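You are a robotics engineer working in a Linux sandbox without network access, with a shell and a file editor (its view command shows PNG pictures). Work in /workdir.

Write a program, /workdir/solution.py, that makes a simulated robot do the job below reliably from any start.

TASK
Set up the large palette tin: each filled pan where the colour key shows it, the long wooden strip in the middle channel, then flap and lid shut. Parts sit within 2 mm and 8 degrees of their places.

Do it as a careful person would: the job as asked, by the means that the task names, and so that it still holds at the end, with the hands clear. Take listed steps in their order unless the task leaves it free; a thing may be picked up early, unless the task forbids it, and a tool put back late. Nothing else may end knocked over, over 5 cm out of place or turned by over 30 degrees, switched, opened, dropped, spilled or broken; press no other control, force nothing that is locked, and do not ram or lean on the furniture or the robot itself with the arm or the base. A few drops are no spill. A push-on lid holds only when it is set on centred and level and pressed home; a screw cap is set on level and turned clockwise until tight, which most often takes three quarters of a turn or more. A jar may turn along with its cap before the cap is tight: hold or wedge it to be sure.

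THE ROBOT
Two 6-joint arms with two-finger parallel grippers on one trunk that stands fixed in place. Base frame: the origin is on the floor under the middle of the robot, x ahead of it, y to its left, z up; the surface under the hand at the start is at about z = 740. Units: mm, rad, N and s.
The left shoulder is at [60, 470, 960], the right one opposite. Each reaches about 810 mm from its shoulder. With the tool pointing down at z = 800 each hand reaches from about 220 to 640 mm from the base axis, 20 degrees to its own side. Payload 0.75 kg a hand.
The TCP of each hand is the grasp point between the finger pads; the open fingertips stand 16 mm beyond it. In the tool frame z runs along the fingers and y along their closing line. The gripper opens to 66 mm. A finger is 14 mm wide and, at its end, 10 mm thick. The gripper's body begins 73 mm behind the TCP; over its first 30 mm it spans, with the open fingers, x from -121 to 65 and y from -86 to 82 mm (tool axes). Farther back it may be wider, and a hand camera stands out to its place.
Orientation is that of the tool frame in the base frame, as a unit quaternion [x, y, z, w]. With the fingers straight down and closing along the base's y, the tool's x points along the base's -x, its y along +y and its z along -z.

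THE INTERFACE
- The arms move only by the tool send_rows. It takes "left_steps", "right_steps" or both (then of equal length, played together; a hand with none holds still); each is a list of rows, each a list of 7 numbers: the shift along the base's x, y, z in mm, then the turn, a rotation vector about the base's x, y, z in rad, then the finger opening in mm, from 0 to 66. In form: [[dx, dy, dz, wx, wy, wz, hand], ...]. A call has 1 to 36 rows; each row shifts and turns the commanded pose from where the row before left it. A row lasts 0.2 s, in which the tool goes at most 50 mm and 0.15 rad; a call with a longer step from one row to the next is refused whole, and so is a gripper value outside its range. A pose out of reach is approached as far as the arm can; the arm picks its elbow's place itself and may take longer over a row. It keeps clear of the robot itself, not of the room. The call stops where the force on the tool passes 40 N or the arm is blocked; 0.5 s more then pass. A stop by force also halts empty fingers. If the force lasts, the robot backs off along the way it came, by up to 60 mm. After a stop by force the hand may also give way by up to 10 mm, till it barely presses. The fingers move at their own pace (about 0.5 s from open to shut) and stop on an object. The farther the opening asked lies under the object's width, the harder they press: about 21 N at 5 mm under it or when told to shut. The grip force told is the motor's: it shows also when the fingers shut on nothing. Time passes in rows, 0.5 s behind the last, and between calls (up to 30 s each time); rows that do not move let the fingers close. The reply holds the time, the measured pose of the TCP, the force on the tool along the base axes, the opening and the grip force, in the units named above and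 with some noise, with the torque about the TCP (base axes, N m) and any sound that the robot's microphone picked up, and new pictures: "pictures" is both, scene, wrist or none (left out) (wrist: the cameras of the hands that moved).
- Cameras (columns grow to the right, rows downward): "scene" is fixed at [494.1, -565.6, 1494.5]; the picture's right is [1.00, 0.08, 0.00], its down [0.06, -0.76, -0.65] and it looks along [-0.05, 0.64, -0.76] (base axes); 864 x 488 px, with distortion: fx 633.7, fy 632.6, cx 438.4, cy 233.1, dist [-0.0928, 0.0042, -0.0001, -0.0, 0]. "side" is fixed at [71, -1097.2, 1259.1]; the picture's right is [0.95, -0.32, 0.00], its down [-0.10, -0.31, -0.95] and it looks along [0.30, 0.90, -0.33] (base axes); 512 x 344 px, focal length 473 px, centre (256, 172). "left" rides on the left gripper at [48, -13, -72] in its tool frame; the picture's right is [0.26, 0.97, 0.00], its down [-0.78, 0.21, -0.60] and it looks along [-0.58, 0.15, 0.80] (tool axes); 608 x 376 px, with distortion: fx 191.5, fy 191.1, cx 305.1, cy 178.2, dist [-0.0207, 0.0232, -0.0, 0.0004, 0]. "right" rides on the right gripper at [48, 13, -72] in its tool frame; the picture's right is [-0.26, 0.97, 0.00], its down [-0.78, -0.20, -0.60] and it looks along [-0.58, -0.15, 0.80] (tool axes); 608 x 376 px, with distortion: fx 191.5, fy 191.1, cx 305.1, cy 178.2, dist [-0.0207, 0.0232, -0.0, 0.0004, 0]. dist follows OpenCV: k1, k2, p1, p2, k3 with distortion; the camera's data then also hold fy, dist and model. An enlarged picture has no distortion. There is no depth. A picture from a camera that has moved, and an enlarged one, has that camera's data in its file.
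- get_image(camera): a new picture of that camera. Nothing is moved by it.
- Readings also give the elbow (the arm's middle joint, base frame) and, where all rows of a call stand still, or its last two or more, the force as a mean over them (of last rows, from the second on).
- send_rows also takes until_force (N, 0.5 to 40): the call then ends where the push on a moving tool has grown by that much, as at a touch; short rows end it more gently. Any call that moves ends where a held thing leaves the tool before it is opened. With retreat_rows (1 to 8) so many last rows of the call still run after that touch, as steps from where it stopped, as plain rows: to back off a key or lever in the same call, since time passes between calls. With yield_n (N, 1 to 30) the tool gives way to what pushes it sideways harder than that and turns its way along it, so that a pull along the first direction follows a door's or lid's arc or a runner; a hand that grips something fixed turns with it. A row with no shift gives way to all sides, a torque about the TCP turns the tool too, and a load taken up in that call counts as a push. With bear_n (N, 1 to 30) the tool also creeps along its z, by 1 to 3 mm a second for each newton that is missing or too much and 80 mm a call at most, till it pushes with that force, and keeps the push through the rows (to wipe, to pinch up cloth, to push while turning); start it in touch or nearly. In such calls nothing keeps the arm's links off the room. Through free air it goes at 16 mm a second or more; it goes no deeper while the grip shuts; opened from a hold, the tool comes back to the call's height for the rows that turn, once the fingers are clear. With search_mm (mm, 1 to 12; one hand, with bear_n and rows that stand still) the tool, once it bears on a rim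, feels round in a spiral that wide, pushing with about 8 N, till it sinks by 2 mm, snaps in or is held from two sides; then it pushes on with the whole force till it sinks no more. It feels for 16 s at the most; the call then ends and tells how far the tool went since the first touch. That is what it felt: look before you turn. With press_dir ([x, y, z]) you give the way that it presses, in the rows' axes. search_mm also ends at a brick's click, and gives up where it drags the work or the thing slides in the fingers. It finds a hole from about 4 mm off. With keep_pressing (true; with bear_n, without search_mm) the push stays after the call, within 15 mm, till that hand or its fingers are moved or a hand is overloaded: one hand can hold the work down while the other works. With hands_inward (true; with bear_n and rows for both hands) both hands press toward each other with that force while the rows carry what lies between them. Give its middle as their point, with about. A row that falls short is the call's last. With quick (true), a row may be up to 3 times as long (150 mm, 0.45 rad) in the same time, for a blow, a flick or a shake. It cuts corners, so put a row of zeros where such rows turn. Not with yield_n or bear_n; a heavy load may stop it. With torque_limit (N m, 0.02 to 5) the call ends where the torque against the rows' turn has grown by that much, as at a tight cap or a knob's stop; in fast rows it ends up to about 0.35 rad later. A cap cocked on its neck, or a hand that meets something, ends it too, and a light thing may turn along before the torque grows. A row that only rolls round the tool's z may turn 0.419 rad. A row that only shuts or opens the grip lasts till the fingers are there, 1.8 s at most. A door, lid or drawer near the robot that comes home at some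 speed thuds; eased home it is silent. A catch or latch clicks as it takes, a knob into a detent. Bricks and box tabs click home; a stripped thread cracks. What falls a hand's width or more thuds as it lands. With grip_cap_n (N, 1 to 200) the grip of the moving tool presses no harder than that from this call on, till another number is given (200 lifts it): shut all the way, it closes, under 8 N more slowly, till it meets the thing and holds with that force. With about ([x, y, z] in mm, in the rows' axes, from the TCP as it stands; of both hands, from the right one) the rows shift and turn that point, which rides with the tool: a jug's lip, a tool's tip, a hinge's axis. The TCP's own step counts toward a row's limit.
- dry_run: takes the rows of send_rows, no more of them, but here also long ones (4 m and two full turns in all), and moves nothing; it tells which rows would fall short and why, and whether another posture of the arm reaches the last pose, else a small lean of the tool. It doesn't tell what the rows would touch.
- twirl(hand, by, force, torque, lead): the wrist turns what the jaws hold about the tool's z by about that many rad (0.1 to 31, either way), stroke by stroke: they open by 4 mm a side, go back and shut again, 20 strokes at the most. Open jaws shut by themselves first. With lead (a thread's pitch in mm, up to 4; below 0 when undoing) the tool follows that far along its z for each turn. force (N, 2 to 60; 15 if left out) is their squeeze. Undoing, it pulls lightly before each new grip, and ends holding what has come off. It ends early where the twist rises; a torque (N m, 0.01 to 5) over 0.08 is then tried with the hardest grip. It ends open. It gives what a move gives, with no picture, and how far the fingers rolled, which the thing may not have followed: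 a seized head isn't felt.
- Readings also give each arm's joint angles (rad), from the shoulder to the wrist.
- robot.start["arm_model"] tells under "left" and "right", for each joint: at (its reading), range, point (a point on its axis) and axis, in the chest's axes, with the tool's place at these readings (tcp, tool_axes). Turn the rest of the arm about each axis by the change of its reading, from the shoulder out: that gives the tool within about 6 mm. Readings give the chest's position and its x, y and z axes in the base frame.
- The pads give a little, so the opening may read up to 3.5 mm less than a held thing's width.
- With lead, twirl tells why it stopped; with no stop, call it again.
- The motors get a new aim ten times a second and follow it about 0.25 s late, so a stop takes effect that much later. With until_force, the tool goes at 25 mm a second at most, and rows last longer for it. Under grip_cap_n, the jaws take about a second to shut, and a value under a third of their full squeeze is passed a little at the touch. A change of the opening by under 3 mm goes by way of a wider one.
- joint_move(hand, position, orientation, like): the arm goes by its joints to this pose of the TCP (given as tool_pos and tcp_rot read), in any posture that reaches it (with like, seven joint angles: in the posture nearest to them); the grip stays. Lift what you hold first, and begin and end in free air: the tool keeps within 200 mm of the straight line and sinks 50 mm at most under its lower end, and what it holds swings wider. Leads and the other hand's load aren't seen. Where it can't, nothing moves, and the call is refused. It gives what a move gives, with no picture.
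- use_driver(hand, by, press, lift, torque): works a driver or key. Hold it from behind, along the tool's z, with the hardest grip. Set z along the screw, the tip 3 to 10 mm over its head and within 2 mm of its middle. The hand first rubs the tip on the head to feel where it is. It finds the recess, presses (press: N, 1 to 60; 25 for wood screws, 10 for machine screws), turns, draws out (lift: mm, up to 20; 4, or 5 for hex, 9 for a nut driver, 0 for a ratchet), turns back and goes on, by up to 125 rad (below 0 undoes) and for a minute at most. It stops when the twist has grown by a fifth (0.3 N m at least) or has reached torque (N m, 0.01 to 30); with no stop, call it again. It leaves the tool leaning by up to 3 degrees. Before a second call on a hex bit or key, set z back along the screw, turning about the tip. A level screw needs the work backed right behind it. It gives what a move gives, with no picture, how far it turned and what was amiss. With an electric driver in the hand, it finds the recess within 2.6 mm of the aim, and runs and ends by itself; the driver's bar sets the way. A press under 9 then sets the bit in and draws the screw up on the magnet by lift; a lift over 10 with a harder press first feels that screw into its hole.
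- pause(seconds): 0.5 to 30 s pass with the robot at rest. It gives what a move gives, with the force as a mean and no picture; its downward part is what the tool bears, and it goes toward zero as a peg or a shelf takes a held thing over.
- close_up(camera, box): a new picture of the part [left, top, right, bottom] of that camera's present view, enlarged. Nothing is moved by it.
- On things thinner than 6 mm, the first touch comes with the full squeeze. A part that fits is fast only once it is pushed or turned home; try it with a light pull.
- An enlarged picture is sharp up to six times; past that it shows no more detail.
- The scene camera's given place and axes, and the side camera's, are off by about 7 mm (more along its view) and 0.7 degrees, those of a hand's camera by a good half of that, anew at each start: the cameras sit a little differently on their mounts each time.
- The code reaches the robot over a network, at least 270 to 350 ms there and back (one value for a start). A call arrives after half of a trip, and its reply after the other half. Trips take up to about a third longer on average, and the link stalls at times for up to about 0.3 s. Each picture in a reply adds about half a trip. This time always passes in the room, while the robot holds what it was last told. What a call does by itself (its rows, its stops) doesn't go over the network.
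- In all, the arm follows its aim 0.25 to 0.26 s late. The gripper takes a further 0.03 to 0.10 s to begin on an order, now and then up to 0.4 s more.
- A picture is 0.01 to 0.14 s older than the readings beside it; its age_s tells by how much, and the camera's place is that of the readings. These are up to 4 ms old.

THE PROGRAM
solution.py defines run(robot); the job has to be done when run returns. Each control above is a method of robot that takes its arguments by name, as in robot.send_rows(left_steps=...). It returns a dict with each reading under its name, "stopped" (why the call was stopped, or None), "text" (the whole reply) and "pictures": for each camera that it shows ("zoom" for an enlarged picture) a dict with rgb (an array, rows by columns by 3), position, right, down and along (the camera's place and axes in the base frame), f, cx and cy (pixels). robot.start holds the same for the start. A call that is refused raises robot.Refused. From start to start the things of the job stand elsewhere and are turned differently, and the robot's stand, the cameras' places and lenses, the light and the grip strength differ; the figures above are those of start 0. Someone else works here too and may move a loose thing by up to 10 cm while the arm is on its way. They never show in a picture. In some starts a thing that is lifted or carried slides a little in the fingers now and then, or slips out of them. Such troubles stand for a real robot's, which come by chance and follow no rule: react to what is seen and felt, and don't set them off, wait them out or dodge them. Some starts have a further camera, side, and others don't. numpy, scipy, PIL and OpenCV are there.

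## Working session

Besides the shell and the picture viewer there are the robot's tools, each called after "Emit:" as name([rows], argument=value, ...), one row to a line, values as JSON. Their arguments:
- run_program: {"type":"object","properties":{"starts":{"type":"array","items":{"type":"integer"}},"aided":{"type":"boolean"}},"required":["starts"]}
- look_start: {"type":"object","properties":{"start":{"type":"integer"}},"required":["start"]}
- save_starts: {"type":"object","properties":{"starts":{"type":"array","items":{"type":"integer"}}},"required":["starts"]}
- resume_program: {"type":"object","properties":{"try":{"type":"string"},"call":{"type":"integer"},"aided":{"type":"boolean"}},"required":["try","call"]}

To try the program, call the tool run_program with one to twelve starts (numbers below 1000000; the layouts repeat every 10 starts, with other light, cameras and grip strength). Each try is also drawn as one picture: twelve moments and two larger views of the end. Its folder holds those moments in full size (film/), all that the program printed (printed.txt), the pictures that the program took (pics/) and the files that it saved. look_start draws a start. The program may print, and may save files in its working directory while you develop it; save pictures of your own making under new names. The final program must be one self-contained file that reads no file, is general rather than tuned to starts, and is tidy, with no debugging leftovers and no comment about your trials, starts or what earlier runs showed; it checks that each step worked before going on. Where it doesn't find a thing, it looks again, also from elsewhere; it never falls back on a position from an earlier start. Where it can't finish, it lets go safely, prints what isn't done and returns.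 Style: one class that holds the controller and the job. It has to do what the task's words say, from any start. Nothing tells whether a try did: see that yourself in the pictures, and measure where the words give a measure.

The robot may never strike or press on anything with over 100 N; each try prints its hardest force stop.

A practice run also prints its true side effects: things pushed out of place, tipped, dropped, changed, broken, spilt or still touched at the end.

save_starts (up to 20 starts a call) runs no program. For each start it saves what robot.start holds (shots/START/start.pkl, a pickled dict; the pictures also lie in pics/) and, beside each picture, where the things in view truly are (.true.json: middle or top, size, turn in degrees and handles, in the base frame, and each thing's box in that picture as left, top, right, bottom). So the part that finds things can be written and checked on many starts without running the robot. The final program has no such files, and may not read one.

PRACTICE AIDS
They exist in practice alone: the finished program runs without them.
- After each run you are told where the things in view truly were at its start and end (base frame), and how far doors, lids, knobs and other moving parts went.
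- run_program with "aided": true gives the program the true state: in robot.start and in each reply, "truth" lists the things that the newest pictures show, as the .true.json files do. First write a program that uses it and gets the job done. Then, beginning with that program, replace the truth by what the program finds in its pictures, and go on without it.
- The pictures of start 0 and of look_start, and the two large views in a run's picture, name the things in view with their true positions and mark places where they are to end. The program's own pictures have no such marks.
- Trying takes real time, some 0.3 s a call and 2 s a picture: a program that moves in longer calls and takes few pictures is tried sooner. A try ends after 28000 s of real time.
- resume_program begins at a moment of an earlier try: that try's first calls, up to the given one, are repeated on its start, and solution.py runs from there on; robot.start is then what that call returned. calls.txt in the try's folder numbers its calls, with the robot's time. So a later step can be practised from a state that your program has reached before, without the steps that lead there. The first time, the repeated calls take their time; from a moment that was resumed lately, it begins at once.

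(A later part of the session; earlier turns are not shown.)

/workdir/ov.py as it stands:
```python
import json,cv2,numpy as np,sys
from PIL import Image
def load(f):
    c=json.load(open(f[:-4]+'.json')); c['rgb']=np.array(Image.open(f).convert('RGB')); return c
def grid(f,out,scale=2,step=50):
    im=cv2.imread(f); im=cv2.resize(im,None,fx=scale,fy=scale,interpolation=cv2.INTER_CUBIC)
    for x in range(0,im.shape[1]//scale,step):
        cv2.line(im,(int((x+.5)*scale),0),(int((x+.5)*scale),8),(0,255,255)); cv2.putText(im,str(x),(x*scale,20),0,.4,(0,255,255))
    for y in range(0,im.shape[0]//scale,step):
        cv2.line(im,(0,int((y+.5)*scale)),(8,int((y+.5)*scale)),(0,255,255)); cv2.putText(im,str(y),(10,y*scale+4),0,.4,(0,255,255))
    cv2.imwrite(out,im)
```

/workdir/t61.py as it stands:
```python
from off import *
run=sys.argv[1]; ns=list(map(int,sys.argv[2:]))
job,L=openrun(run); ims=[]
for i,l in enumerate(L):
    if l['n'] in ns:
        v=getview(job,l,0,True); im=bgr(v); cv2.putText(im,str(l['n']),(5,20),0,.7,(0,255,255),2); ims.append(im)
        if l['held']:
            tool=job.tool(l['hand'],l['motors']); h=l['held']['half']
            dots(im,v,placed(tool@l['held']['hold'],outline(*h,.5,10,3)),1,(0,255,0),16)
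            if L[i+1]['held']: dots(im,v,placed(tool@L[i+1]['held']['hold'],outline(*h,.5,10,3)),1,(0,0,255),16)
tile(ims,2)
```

```bash
cd /workdir; python3 t61.py 036_start139 573 576 582 586 587 591 598 602 604 606; cat exp/y7.py; cat off.py
```

```text
SH = []
_resembles = resembles
def resembles(view, fit, thing):
    SH.append((round(float(fit.share), 2), int(fit.count))); return _resembles(view, fit, thing)
def d6(d): return f"{d[:3, 3]} {rotvec(d) * 57.3}"


class DEV(Dev):
    SHOTS = True
    def carry_out(s, thing, move):
        if hasattr(move, 'way'):
            s.way = move.way
            s.say('MOVE', thing.place, thing.pose[:3, 3], move.hand, 'w', move.way.width, 'lean', move.way.lean, 'x %.0f' % move.way.hold[0, 3], 'gap', move.gap, 'c %.1f' % move.cost, 'seat' if move.seating else move.target[:2, 3])
        else:
            s.say('DRAG', thing.place, thing.pose[:3, 3], move.name, 'c %.1f' % move.cost, (move.last - move.first)[:3, 3])
        super().carry_out(thing, move)
    def pick(s, thing, move):
        ok = super().pick(thing, move)
        if not ok: s.say('  pick failed', s.reading[move.hand + '_finger_gap'])
        return ok
    def refit(s, hand, thing, at):
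        r = super().refit(hand, thing, at)
        if r is None: s.say('  refit None', SH[-1:])
        elif np.abs(difference(r, at)[:3]).max() > 3 or SH[-1][0] < 0.8: s.say('  refit', difference(r, at)[:3], SH[-1:])
        return r
    def reach_down(s, hand, end, *a):
        ok = super().reach_down(hand, end, *a)
        if not ok: s.say('  reach_down failed %.1f' % s.too_high(hand, end))
        return ok
    def settle(s, *a, **k):
        ok = super().settle(*a, **k)
        if not ok: s.say('  settle failed')
        return ok
    def travel(s, hand, end):
        ok = super().travel(hand, end)
        if not ok: s.say('  travel failed', end[:3, 3])
        return ok
    def check_hold(s, hand):
        old = s.held[hand].hold; super().check_hold(hand); d = inverse(old) @ s.held[hand].hold
        if old is s.held[hand].hold: s.say('  hold unseen')
        elif np.abs(d[:3, 3]).max() > 0.7 or np.abs(rotvec(d)).max() > 0.04: s.say('  hold', d6(d))
    def tin_near(s, hand, place):
        r = super().tin_near(hand, place); s.near = r
        if r is None: s.say('  tin not seen', s.tf)
        return r
    def see_tin(s, view, search=False):
        n, old = s.stands, s.stands and s.tin(); r = super().see_tin(view, search)
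        if s.stands != n: s.say('  NEW STAND', s.state[-3:] * (1, 1, 57.3), n and difference(s.tin(), old)[:2])
        return r
    def fit_tin(s, *a):
        f = super().fit_tin(*a); s.tf = (round(float(f.share), 2), int(f.count)); return f
    def two_views(s, *a):
        n = s.robot.n; r = super().two_views(*a)
        if len(r) < 2 or s.robot.n - n > 5: s.say('  two_views', len(r), s.robot.n - n, s.tf)
        return r
    def press(s, touch, depth=PRESS):
        s.say('  press', touch.name, depth); super().press(touch, depth)
    def rise(s, hand, gap=None):
        if s.gap[hand] == 0: s.say('  tip', apply(inverse(s.tin()) @ s.tool(hand), FINGERTIP), s.reading[hand + '_ft_force'])
        return super().rise(hand, gap)
    def find_tin(s, hand):
        s.say('  find_tin', hand); super().find_tin(hand)
    def let_go(s, hand, opening):
        th = s.held[hand]
        if opening < 10:
            d = inverse((s.tin() if s.near is None else s.near) @ SEATS[th.place]) @ s.tool(hand) @ th.hold; d = min(both_ways(d), key=lambda t: -t[0, 0])
            s.say('  release', d6(d))
        super().let_go(hand, opening)
    def put_aside(s, hand):
        s.say('  PUT ASIDE', s.holding(hand)); super().put_aside(hand)
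    def locate(s, hand, thing, point):
        r = super().locate(hand, thing, point)
        s.say('  locate', thing.place, r, 'SEATED' if thing.place in s.seated else r and (d6(s.off_seat(thing)) if s.in_tin(thing.pose) else thing.pose[:3, 3]), SH[-1:])
        return r
    def survey(s, *a, **k):
        super().survey(*a, **k); s.say('SURVEY', len(s.loose), [t.place for t in s.loose], 'foot', s.card_foot, 'dt', [t.place is not None and t.half == PAN and round(float(np.linalg.norm(t.tint - s.key[t.place]))) for t in s.loose])
    def play(s, plan, gaps):
        s.say('LEAF', plan.hand, 'c %.1f' % plan.cost, {k: v if k == 'name' else np.round(v, 2).tolist() for k, v in vars(plan.way).items()}, difference(s.tool(plan.hand), s.tin() @ plan.steps[0][1])[:3], s.reading[plan.hand + '_finger_gap'], 'F', s.reading[plan.hand + '_finger_force'])
        r = super().play(plan, gaps); s.say('   after', s.reading[plan.hand + '_finger_gap'], s.reading[plan.hand + '_finger_force']); s.shot(); return r
    def see_leaf(s, hand, name):
        super().see_leaf(hand, name); s.say('  see_leaf', name, '%.0f' % np.degrees(s.angle[name]), s.tf); s.shot()
    def all_sit(s):
        n = len(s.seated); r = super().all_sit()
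        if n == 15: s.say('ALL_SIT', r); s.shot()
        return r
    def shot(s):
        if s.SHOTS:
            r = s.robot.close_up(camera='scene', box=[250, 90, 630, 370]); s.say('   shot', [(t.get('now'), t['centre'], t.get('yaw')) for t in r.get('truth') or [] if 'tin' in t['name']])
    def experiment(s):
        s.work(); s.shot(); s.say('DONE')
# offline harness: rebuild views of a dev run
import pickle,glob,json,sys,os
src=''.join(open(f).read() for f in sorted(glob.glob('/workdir/src/p[1-9]_*.py')))
exec(src)
from ov import load
np.set_printoptions(precision=2,suppress=True,linewidth=170)
def openrun(d):
    d=d if '/' in d else glob.glob('/workdir/runs/'+d+'*')[0]
    R=pickle.load(open(d+'/log.pkl','rb')); F=sorted(glob.glob(d+'/pics/*zoom.png'),key=lambda f:int(os.path.basename(f).split('_')[0]))
    F=[f for f in F if json.load(open(f[:-3]+'json'))['position'][2]<1200]
    job=PaletteJob.__new__(PaletteJob); job.shoulder=R['shoulder']; job.nominal_mount=R['mount']; job.state=R['state']; job.doubt=R['doubt']; job.key=R['key']
    job.loose=[]; job.seated={}; job.angle={n:0. for n in LEAVES}; job.held={h:None for h in HANDS}; job.sightings=[]; job.attempts=Counter(); job.card_foot=R['foot']
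    job.ground=R['ground'].astype(float); job.bare=R['bare']; job.R=R
    for l,f in zip(R['log'],F): l['file']=f
    return job,R['log']
def getview(job,l,margin=1.5,own=False):
    if own: job.state=l['state']
    v=make_view(load(l['file']),job.camera(l['hand'],l['motors'])); v.hand,v.motors=l['hand'],l['motors']; job.angle=dict(l['angle'])
    job.seated={k:SimpleNamespace(half=STRIP if k=='strip' else PAN,place=k,seat=SEATS[k]) for k in l['seated']}
    if margin:
        for backs in ((0,50),(50,80)):
            for f in finger_points(l['gap'],backs): cover(v,apply(job.tool(v.hand,v.motors),f),margin)
    return v
def at_of(l,z=740):
    p=l['points']; c=p.mean(0); d=p[2]-p[0]
    return flat_pose(c[0],c[1],z,np.arctan2(d[1],d[0]))
def bgr(v,scale=1): return cv2.resize(v.rgb[...,::-1].astype(np.uint8),None,fx=scale,fy=scale,interpolation=cv2.INTER_CUBIC)
def dots(im,v,P,scale=1,col=(0,255,0),r=12):
    P=P[:,0] if P.ndim==3 else P
    for u in project(v,P):
        if abs(u).max()<3000: cv2.circle(im,tuple(int(round(x)) for x in ((u+.5)*scale-.5)*16),r,col,-1,cv2.LINE_AA,4)
    return im
def tile(ims,cols,out='/workdir/my/m.png'):
    h=max(i.shape[0] for i in ims); w=max(i.shape[1] for i in ims)
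    W=np.zeros((h*((len(ims)+cols-1)//cols),w*cols,3),np.uint8)
    for k,i in enumerate(ims): W[k//cols*h:k//cols*h+i.shape[0],k%cols*w:k%cols*w+i.shape[1]]=i
    cv2.imwrite(out,W)
def truth(k):
    T={}
    for f in glob.glob(f'/workdir/shots/{k%10}/pics/*.true.json'):
        for t in json.load(open(f))['things']: T[(t['name'],tuple(t['centre']))]=t
    return list(T.values())
def setseated(job,l):
    job.seated={k:SimpleNamespace(half=STRIP if k=='strip' else PAN,place=k,seat=SEATS[k]) for k in l['seated']}
def heldcover(job,v,l):
    if l['held']:
        th=SimpleNamespace(**l['held']); cover(v,corners(part_box(job.tool(v.hand,v.motors)@th.hold,th.half)),1.5)
def overlay(v,t,edges,scale=1,ch='pale',reach=3,im=None):
    E=placed(t,edges); us,px,nr,sl=match_edges(v,E,reach,ch); miss=np.linalg.norm(px-project(v,E[:,0]),axis=1)
    ok=(sl>0)&(miss<1.5); im=bgr(v,scale) if im is None else im
    dots(im,v,E[us&ok],scale,(0,255,0),14); dots(im,v,E[us&~ok],scale,(0,0,255),14); return im
```

View /workdir/my/m.png

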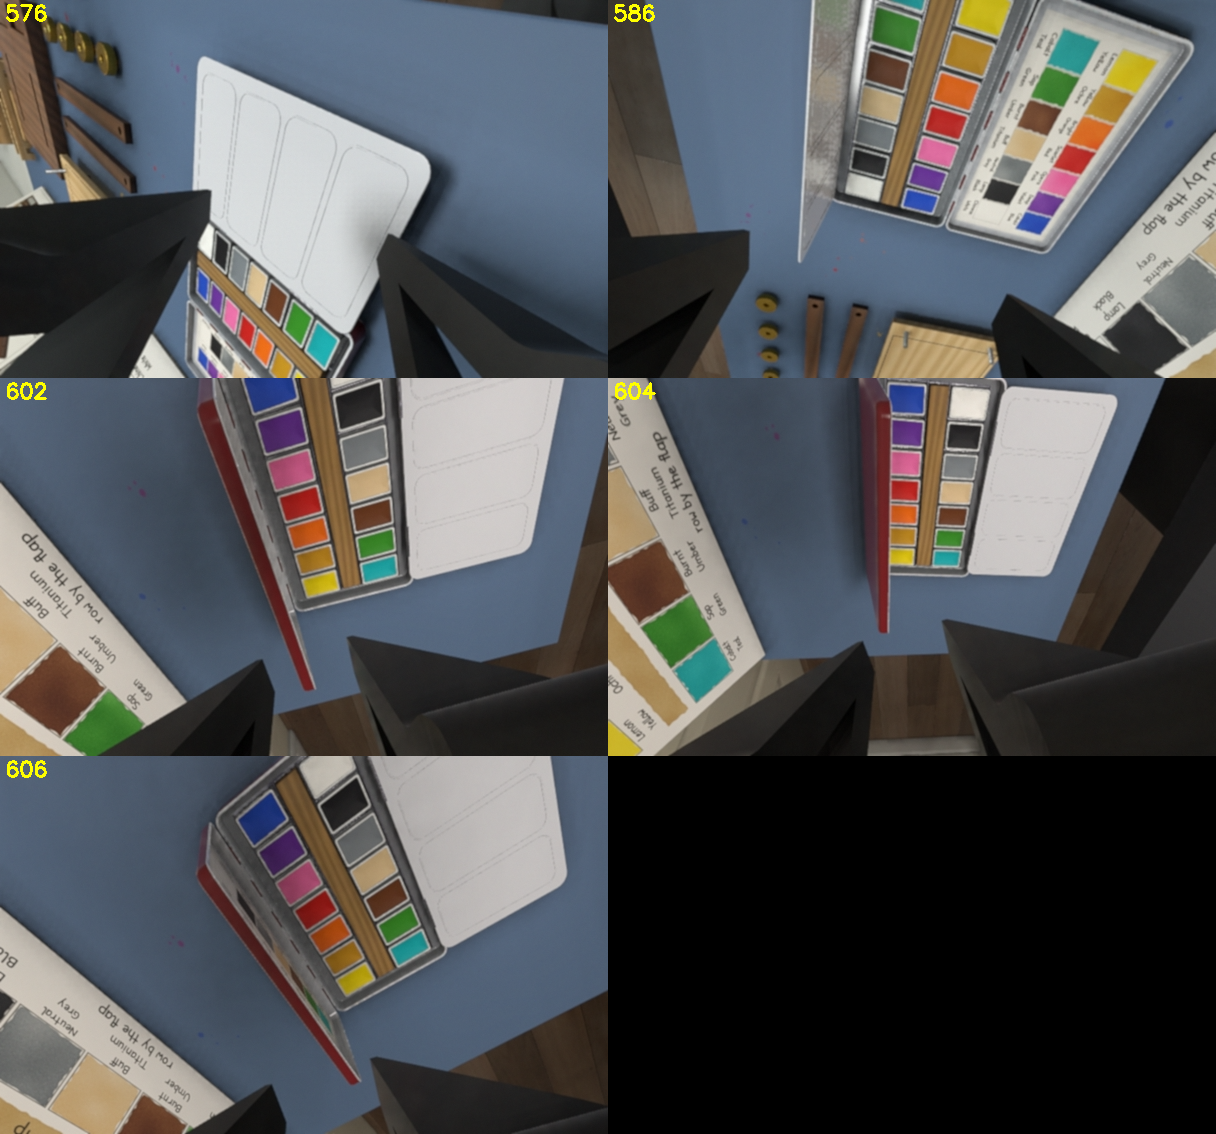

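```bash
cd /workdir; grep -n "def share_met" -A16 src/*.py; grep -n "def standing_angle" -A28 src/*.py; grep -n "def tray_edges" -A14 src/*.py; grep -n "def see_tin" -A40 src/p5*.py; grep -n "def fit_tin" -A25 src/p5*.py;  grep -n "def tin_edges" -A25 src/p*.py; grep -n "LEAF_EDGES" src/*.py
```

```text
src/p3_models.py:496:def share_met(view, t, edges):
src/p3_models.py-497-    """The share of these edges that a view shows, with their object at a pose."""
src/p3_models.py-498-    return fit_pose([view], lambda eye: showing(edges, eye), t, (0.5, 0.5, 0.5, 0.002, 0.002, 0.002), (1, 0.6)).share
src/p3_models.py-499-
src/p3_models.py-500-
src/p3_models.py-501-def standing_angle(view, tin, name):
src/p3_models.py-502-    """The angle at which the outline of a standing leaf meets the most edges in a view."""
src/p3_models.py-503-    leaf = LEAVES[name]
src/p3_models.py-504-    (near, _, _), (far, side, _) = leaf.low, leaf.high
src/p3_models.py-505-    rim = np.concatenate([outline((far - near) / 2, side, 8.5, z, 4, (near + far) / 2)
src/p3_models.py-506-                          for z in (leaf.low[2], leaf.high[2])])
src/p3_models.py-507-    rim = rim[np.abs(rim[:, 0, 0] - leaf.hinge[0]) > 15]
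src/p3_models.py-508-
src/p3_models.py-509-    def score(angle):
src/p3_models.py-510-        usable, _, _, slopes = edge_slopes(view, placed(tin @ swing(name, angle), rim), 2, "pale")
src/p3_models.py-511-        met = np.minimum(np.abs(slopes).max(axis=1) / 0.06, 1)[usable].sum() / max(usable.sum(), 30)
src/p3_models.py-512-        return met - 0.5 * (angle - np.pi / 2) ** 2
src/p3_models.py:501:def standing_angle(view, tin, name):
src/p3_models.py-502-    """The angle at which the outline of a standing leaf meets the most edges in a view."""
src/p3_models.py-503-    leaf = LEAVES[name]
src/p3_models.py-504-    (near, _, _), (far, side, _) = leaf.low, leaf.high
src/p3_models.py-505-    rim = np.concatenate([outline((far - near) / 2, side, 8.5, z, 4, (near + far) / 2)
src/p3_models.py-506-                          for z in (leaf.low[2], leaf.high[2])])
src/p3_models.py-507-    rim = rim[np.abs(rim[:, 0, 0] - leaf.hinge[0]) > 15]
src/p3_models.py-508-
src/p3_models.py-509-    def score(angle):
src/p3_models.py-510-        usable, _, _, slopes = edge_slopes(view, placed(tin @ swing(name, angle), rim), 2, "pale")
src/p3_models.py-511-        met = np.minimum(np.abs(slopes).max(axis=1) / 0.06, 1)[usable].sum() / max(usable.sum(), 30)
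src/p3_models.py-512-        return met - 0.5 * (angle - np.pi / 2) ** 2
src/p3_models.py-513-
src/p3_models.py-514-    return max(np.radians(np.arange(55, 126, 1.5)), key=score)
src/p3_models.py-515-
src/p3_models.py-516-
src/p3_models.py-517-def square(t, half_x, half_y):
src/p3_models.py-518-    """The corners of a rectangle round a pose."""
src/p3_models.py-519-    return apply(t, [(x, y, 0) for x in (-half_x, half_x) for y in (-half_y, half_y)])
src/p3_models.py-520-
src/p3_models.py-521-
src/p3_models.py-522-# The cells of the map of the table.
src/p3_models.py-523-GROUND_CELL = 4.0
src/p3_models.py-524-GROUND = np.dstack(np.broadcast_arrays(*np.meshgrid(np.arange(150, 800, GROUND_CELL),
src/p3_models.py-525-                                                    np.arange(-600, 600, GROUND_CELL)), TABLE))
src/p3_models.py-526-# The middle of the part of a hand's picture that the fingers leave free.
src/p3_models.py-527-SIGHT = unit((0, -0.55, 1))
src/p3_models.py-528-# How far apart two measurements of one paint's tint may lie, and the tint of a pan's bare plastic.
src/p3_models.py-529-SAME_TINT, WHITE = 30.0, tint(np.ones(3), 1)
src/p5_seeing.py:99:    def tray_edges(self):
src/p5_seeing.py-100-        """The edges inside the tin, with those of the pans seated there."""
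src/p5_seeing.py-101-        pans = [placed(thing.seat, PART_EDGES[PAN][::3]) for thing in self.seated.values() if thing.half == PAN]
src/p5_seeing.py-102-        return np.concatenate([TRAY_EDGES, *pans])
src/p5_seeing.py-103-
src/p5_seeing.py-104-    def tin_edges(self):
src/p5_seeing.py-105-        """A function that gives the tin's edges that show from an eye, as its leaves and its filling now are."""
src/p5_seeing.py-106-        edges = [BODY_EDGES] + [LEAF_EDGES[leaf] for leaf in self.angle.items() if leaf in LEAF_EDGES]
src/p5_seeing.py-107-        edges = np.concatenate(edges if self.angle["flap"] else edges + [self.tray_edges()])
src/p5_seeing.py-108-        boxes = [(t, low + 0.5, high - (0.5, 0.5, 1)) for t, low, high in self.tin_boxes()]
src/p5_seeing.py-109-        return lambda eye: showing(edges, eye, boxes)
src/p5_seeing.py-110-
src/p5_seeing.py-111-    def fit_tin(self, view, guess, spread, reach, turn):
src/p5_seeing.py-112-        """Fit the tin from a guess, trying places within a reach and a turn of that unless it fits well."""
src/p5_seeing.py-113-        edges = self.tin_edges()
131:    def see_tin(self, view, search=False):
132-        """The tin's pose as this view gives it, or None. The calibration learns from it."""
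133-        def predictor(stand):
134-            return lambda state: inverse(self.camera(view.hand, view.motors, state)) @ self.tin(state, stand)
135-
136-        def credible(fit):
137-            count, share = (60, 0.62) if np.abs(fit.pose - self.tin())[:2, 3].max() < 9 else (130, 0.76)
138-            return fit.count >= count and fit.share >= share + 0.1 * (fit.count < 100)
139-
140-        fit = None
141-        if self.stands:
142-            spread = self.unsure(predictor(-1)) + (4, 4, 0.8, 0.004, 0.004, 0.04)
143-            scopes = ((28, 0.155), (130, 0.35))[:1 + search]
144-            fit = next(filter(credible, (self.fit_tin(view, self.tin(), spread, *scope) for scope in scopes)), None)
145-        if search and (fit is None or fit.share < 0.8) and not any(self.angle.values()):
146-            fit = max(filter(None, (fit, self.search_tin(view))), key=lambda fit: fit.score, default=None)
147-        if fit is None:
148-            return None
149-        if not self.stands or self.surprise(self.sighting(view, fit, predictor(-1), WOBBLE)) > 40:
150-            self.state = np.r_[self.state, fit.pose[:2, 3], yaw_of(fit.pose)]
151-        sighting = self.sighting(view, fit, predictor(self.stands - 1), WOBBLE)
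152-        self.learn(sighting)
153-        view.camera = self.camera(view.hand, view.motors)
154-        return view.camera @ sighting.pose
155-
156-    def inward(self, hand):
157-        """The heading from a hand's own side of the table to the other."""
158-        return -np.sign(self.shoulder[hand][1]) * np.pi / 2
159-
160-    def find_tin(self, hand):
161-        """Look over the table from one place after another till the tin is found."""
162-        middle = self.tin()[:3, 3] if self.stands else np.array([420.0, 0.0, TABLE])
163-        side = np.sign(self.shoulder[hand][1])
164-        for turn, (x, y) in product((1, 0.4), ((0, 0), (0, 100), (0, -100), (0, 200), (-60, 50), (60, -50))):
165-            point = middle + (x, side * y, 0)
166-            if self.look_from(hand, point, 350, turn * self.inward(hand)):
167-                view = self.view_of(hand, square(pose(position=point), 240, 150), margin=4)
168-                if self.see_tin(view, search=True) is not None:
169-                    return
170-        raise RuntimeError("the tin was not found")
171-
111:    def fit_tin(self, view, guess, spread, reach, turn):
112-        """Fit the tin from a guess, trying places within a reach and a turn of that unless it fits well."""
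113-        edges = self.tin_edges()
114-        fit = fit_pose([view], edges, guess, spread, (2, 1, 0.6))
115-        if fit.share > 0.92:
116-            return fit
117-        places = edge_places(view, guess, edges(apply(inverse(guess), view.camera[:3, 3])), reach, turn)
118-        return best_fit([fit] + [fit_pose([view], edges, t, spread, (3, 2, 1, 0.6)) for t in places])
119-
120-    def search_tin(self, view):
121-        """Fit the open tin wherever it is in the view, however badly the camera is placed; None if it isn't there."""
122-        eye, ray, spread = view.camera[:3, 3], view.camera[:3, :3] @ SIGHT, (25, 25, 15, 0.06, 0.06, 0.15)
123-        top = top_view(view, TABLE + 12, eye + ray * (TABLE - eye[2]) / ray[2], 330, 3.0)
124-        outer, fits = np.concatenate([BODY_EDGES, LEAF_EDGES["flap", 0.0], LEAF_EDGES["lid", 0.0]]), []
125-        for _, t in tin_places(top):
126-            t = fit_pose([view], lambda eye: showing(outer, eye), shifted(t, -12 * UP), spread, (12, 8, 5, 3)).pose
127-            fits.append(fit_pose([view], self.tin_edges(), t, spread, (2, 1, 0.6)))
128-        fit = fits and self.fit_tin(view, best_fit(fits).pose, spread, 25, 0.05)
129-        return fit if fits and fit.share > 0.75 and fit.count > 200 else None
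130-
131-    def see_tin(self, view, search=False):
132-        """The tin's pose as this view gives it, or None. The calibration learns from it."""
133-        def predictor(stand):
134-            return lambda state: inverse(self.camera(view.hand, view.motors, state)) @ self.tin(state, stand)
135-
136-        def credible(fit):
src/p5_seeing.py:104:    def tin_edges(self):
src/p5_seeing.py-105-        """A function that gives the tin's edges that show from an eye, as its leaves and its filling now are."""
src/p5_seeing.py-106-        edges = [BODY_EDGES] + [LEAF_EDGES[leaf] for leaf in self.angle.items() if leaf in LEAF_EDGES]
src/p5_seeing.py-107-        edges = np.concatenate(edges if self.angle["flap"] else edges + [self.tray_edges()])
src/p5_seeing.py-108-        boxes = [(t, low + 0.5, high - (0.5, 0.5, 1)) for t, low, high in self.tin_boxes()]
src/p5_seeing.py-109-        return lambda eye: showing(edges, eye, boxes)
src/p5_seeing.py-110-
src/p5_seeing.py-111-    def fit_tin(self, view, guess, spread, reach, turn):
src/p5_seeing.py-112-        """Fit the tin from a guess, trying places within a reach and a turn of that unless it fits well."""
src/p5_seeing.py-113-        edges = self.tin_edges()
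src/p5_seeing.py-114-        fit = fit_pose([view], edges, guess, spread, (2, 1, 0.6))
src/p5_seeing.py-115-        if fit.share > 0.92:
src/p5_seeing.py-116-            return fit
src/p5_seeing.py-117-        places = edge_places(view, guess, edges(apply(inverse(guess), view.camera[:3, 3])), reach, turn)
src/p5_seeing.py-118-        return best_fit([fit] + [fit_pose([view], edges, t, spread, (3, 2, 1, 0.6)) for t in places])
src/p5_seeing.py-119-
src/p5_seeing.py-120-    def search_tin(self, view):
src/p5_seeing.py-121-        """Fit the open tin wherever it is in the view, however badly the camera is placed; None if it isn't there."""
src/p5_seeing.py-122-        eye, ray, spread = view.camera[:3, 3], view.camera[:3, :3] @ SIGHT, (25, 25, 15, 0.06, 0.06, 0.15)
src/p5_seeing.py-123-        top = top_view(view, TABLE + 12, eye + ray * (TABLE - eye[2]) / ray[2], 330, 3.0)
src/p5_seeing.py-124-        outer, fits = np.concatenate([BODY_EDGES, LEAF_EDGES["flap", 0.0], LEAF_EDGES["lid", 0.0]]), []
src/p5_seeing.py-125-        for _, t in tin_places(top):
src/p5_seeing.py-126-            t = fit_pose([view], lambda eye: showing(outer, eye), shifted(t, -12 * UP), spread, (12, 8, 5, 3)).pose
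src/p5_seeing.py-127-            fits.append(fit_pose([view], self.tin_edges(), t, spread, (2, 1, 0.6)))
src/p5_seeing.py-128-        fit = fits and self.fit_tin(view, best_fit(fits).pose, spread, 25, 0.05)
src/p5_seeing.py-129-        return fit if fits and fit.share > 0.75 and fit.count > 200 else None
src/p3_models.py:198:BODY_EDGES, TRAY_EDGES, LEAF_EDGES = body_model(), tray_model(), leaf_models()
src/p5_seeing.py:106:        edges = [BODY_EDGES] + [LEAF_EDGES[leaf] for leaf in self.angle.items() if leaf in LEAF_EDGES]
src/p5_seeing.py:124:        outer, fits = np.concatenate([BODY_EDGES, LEAF_EDGES["flap", 0.0], LEAF_EDGES["lid", 0.0]]), []
src/p8_leaves.py:142:        edges = LEAF_EDGES[name, 0.0]
src/p8_leaves.py:145:        if name == "flap" and share_met(view, tin, LEAF_EDGES[name, SHUT]) > share_met(view, tin, self.tray_edges()):
```

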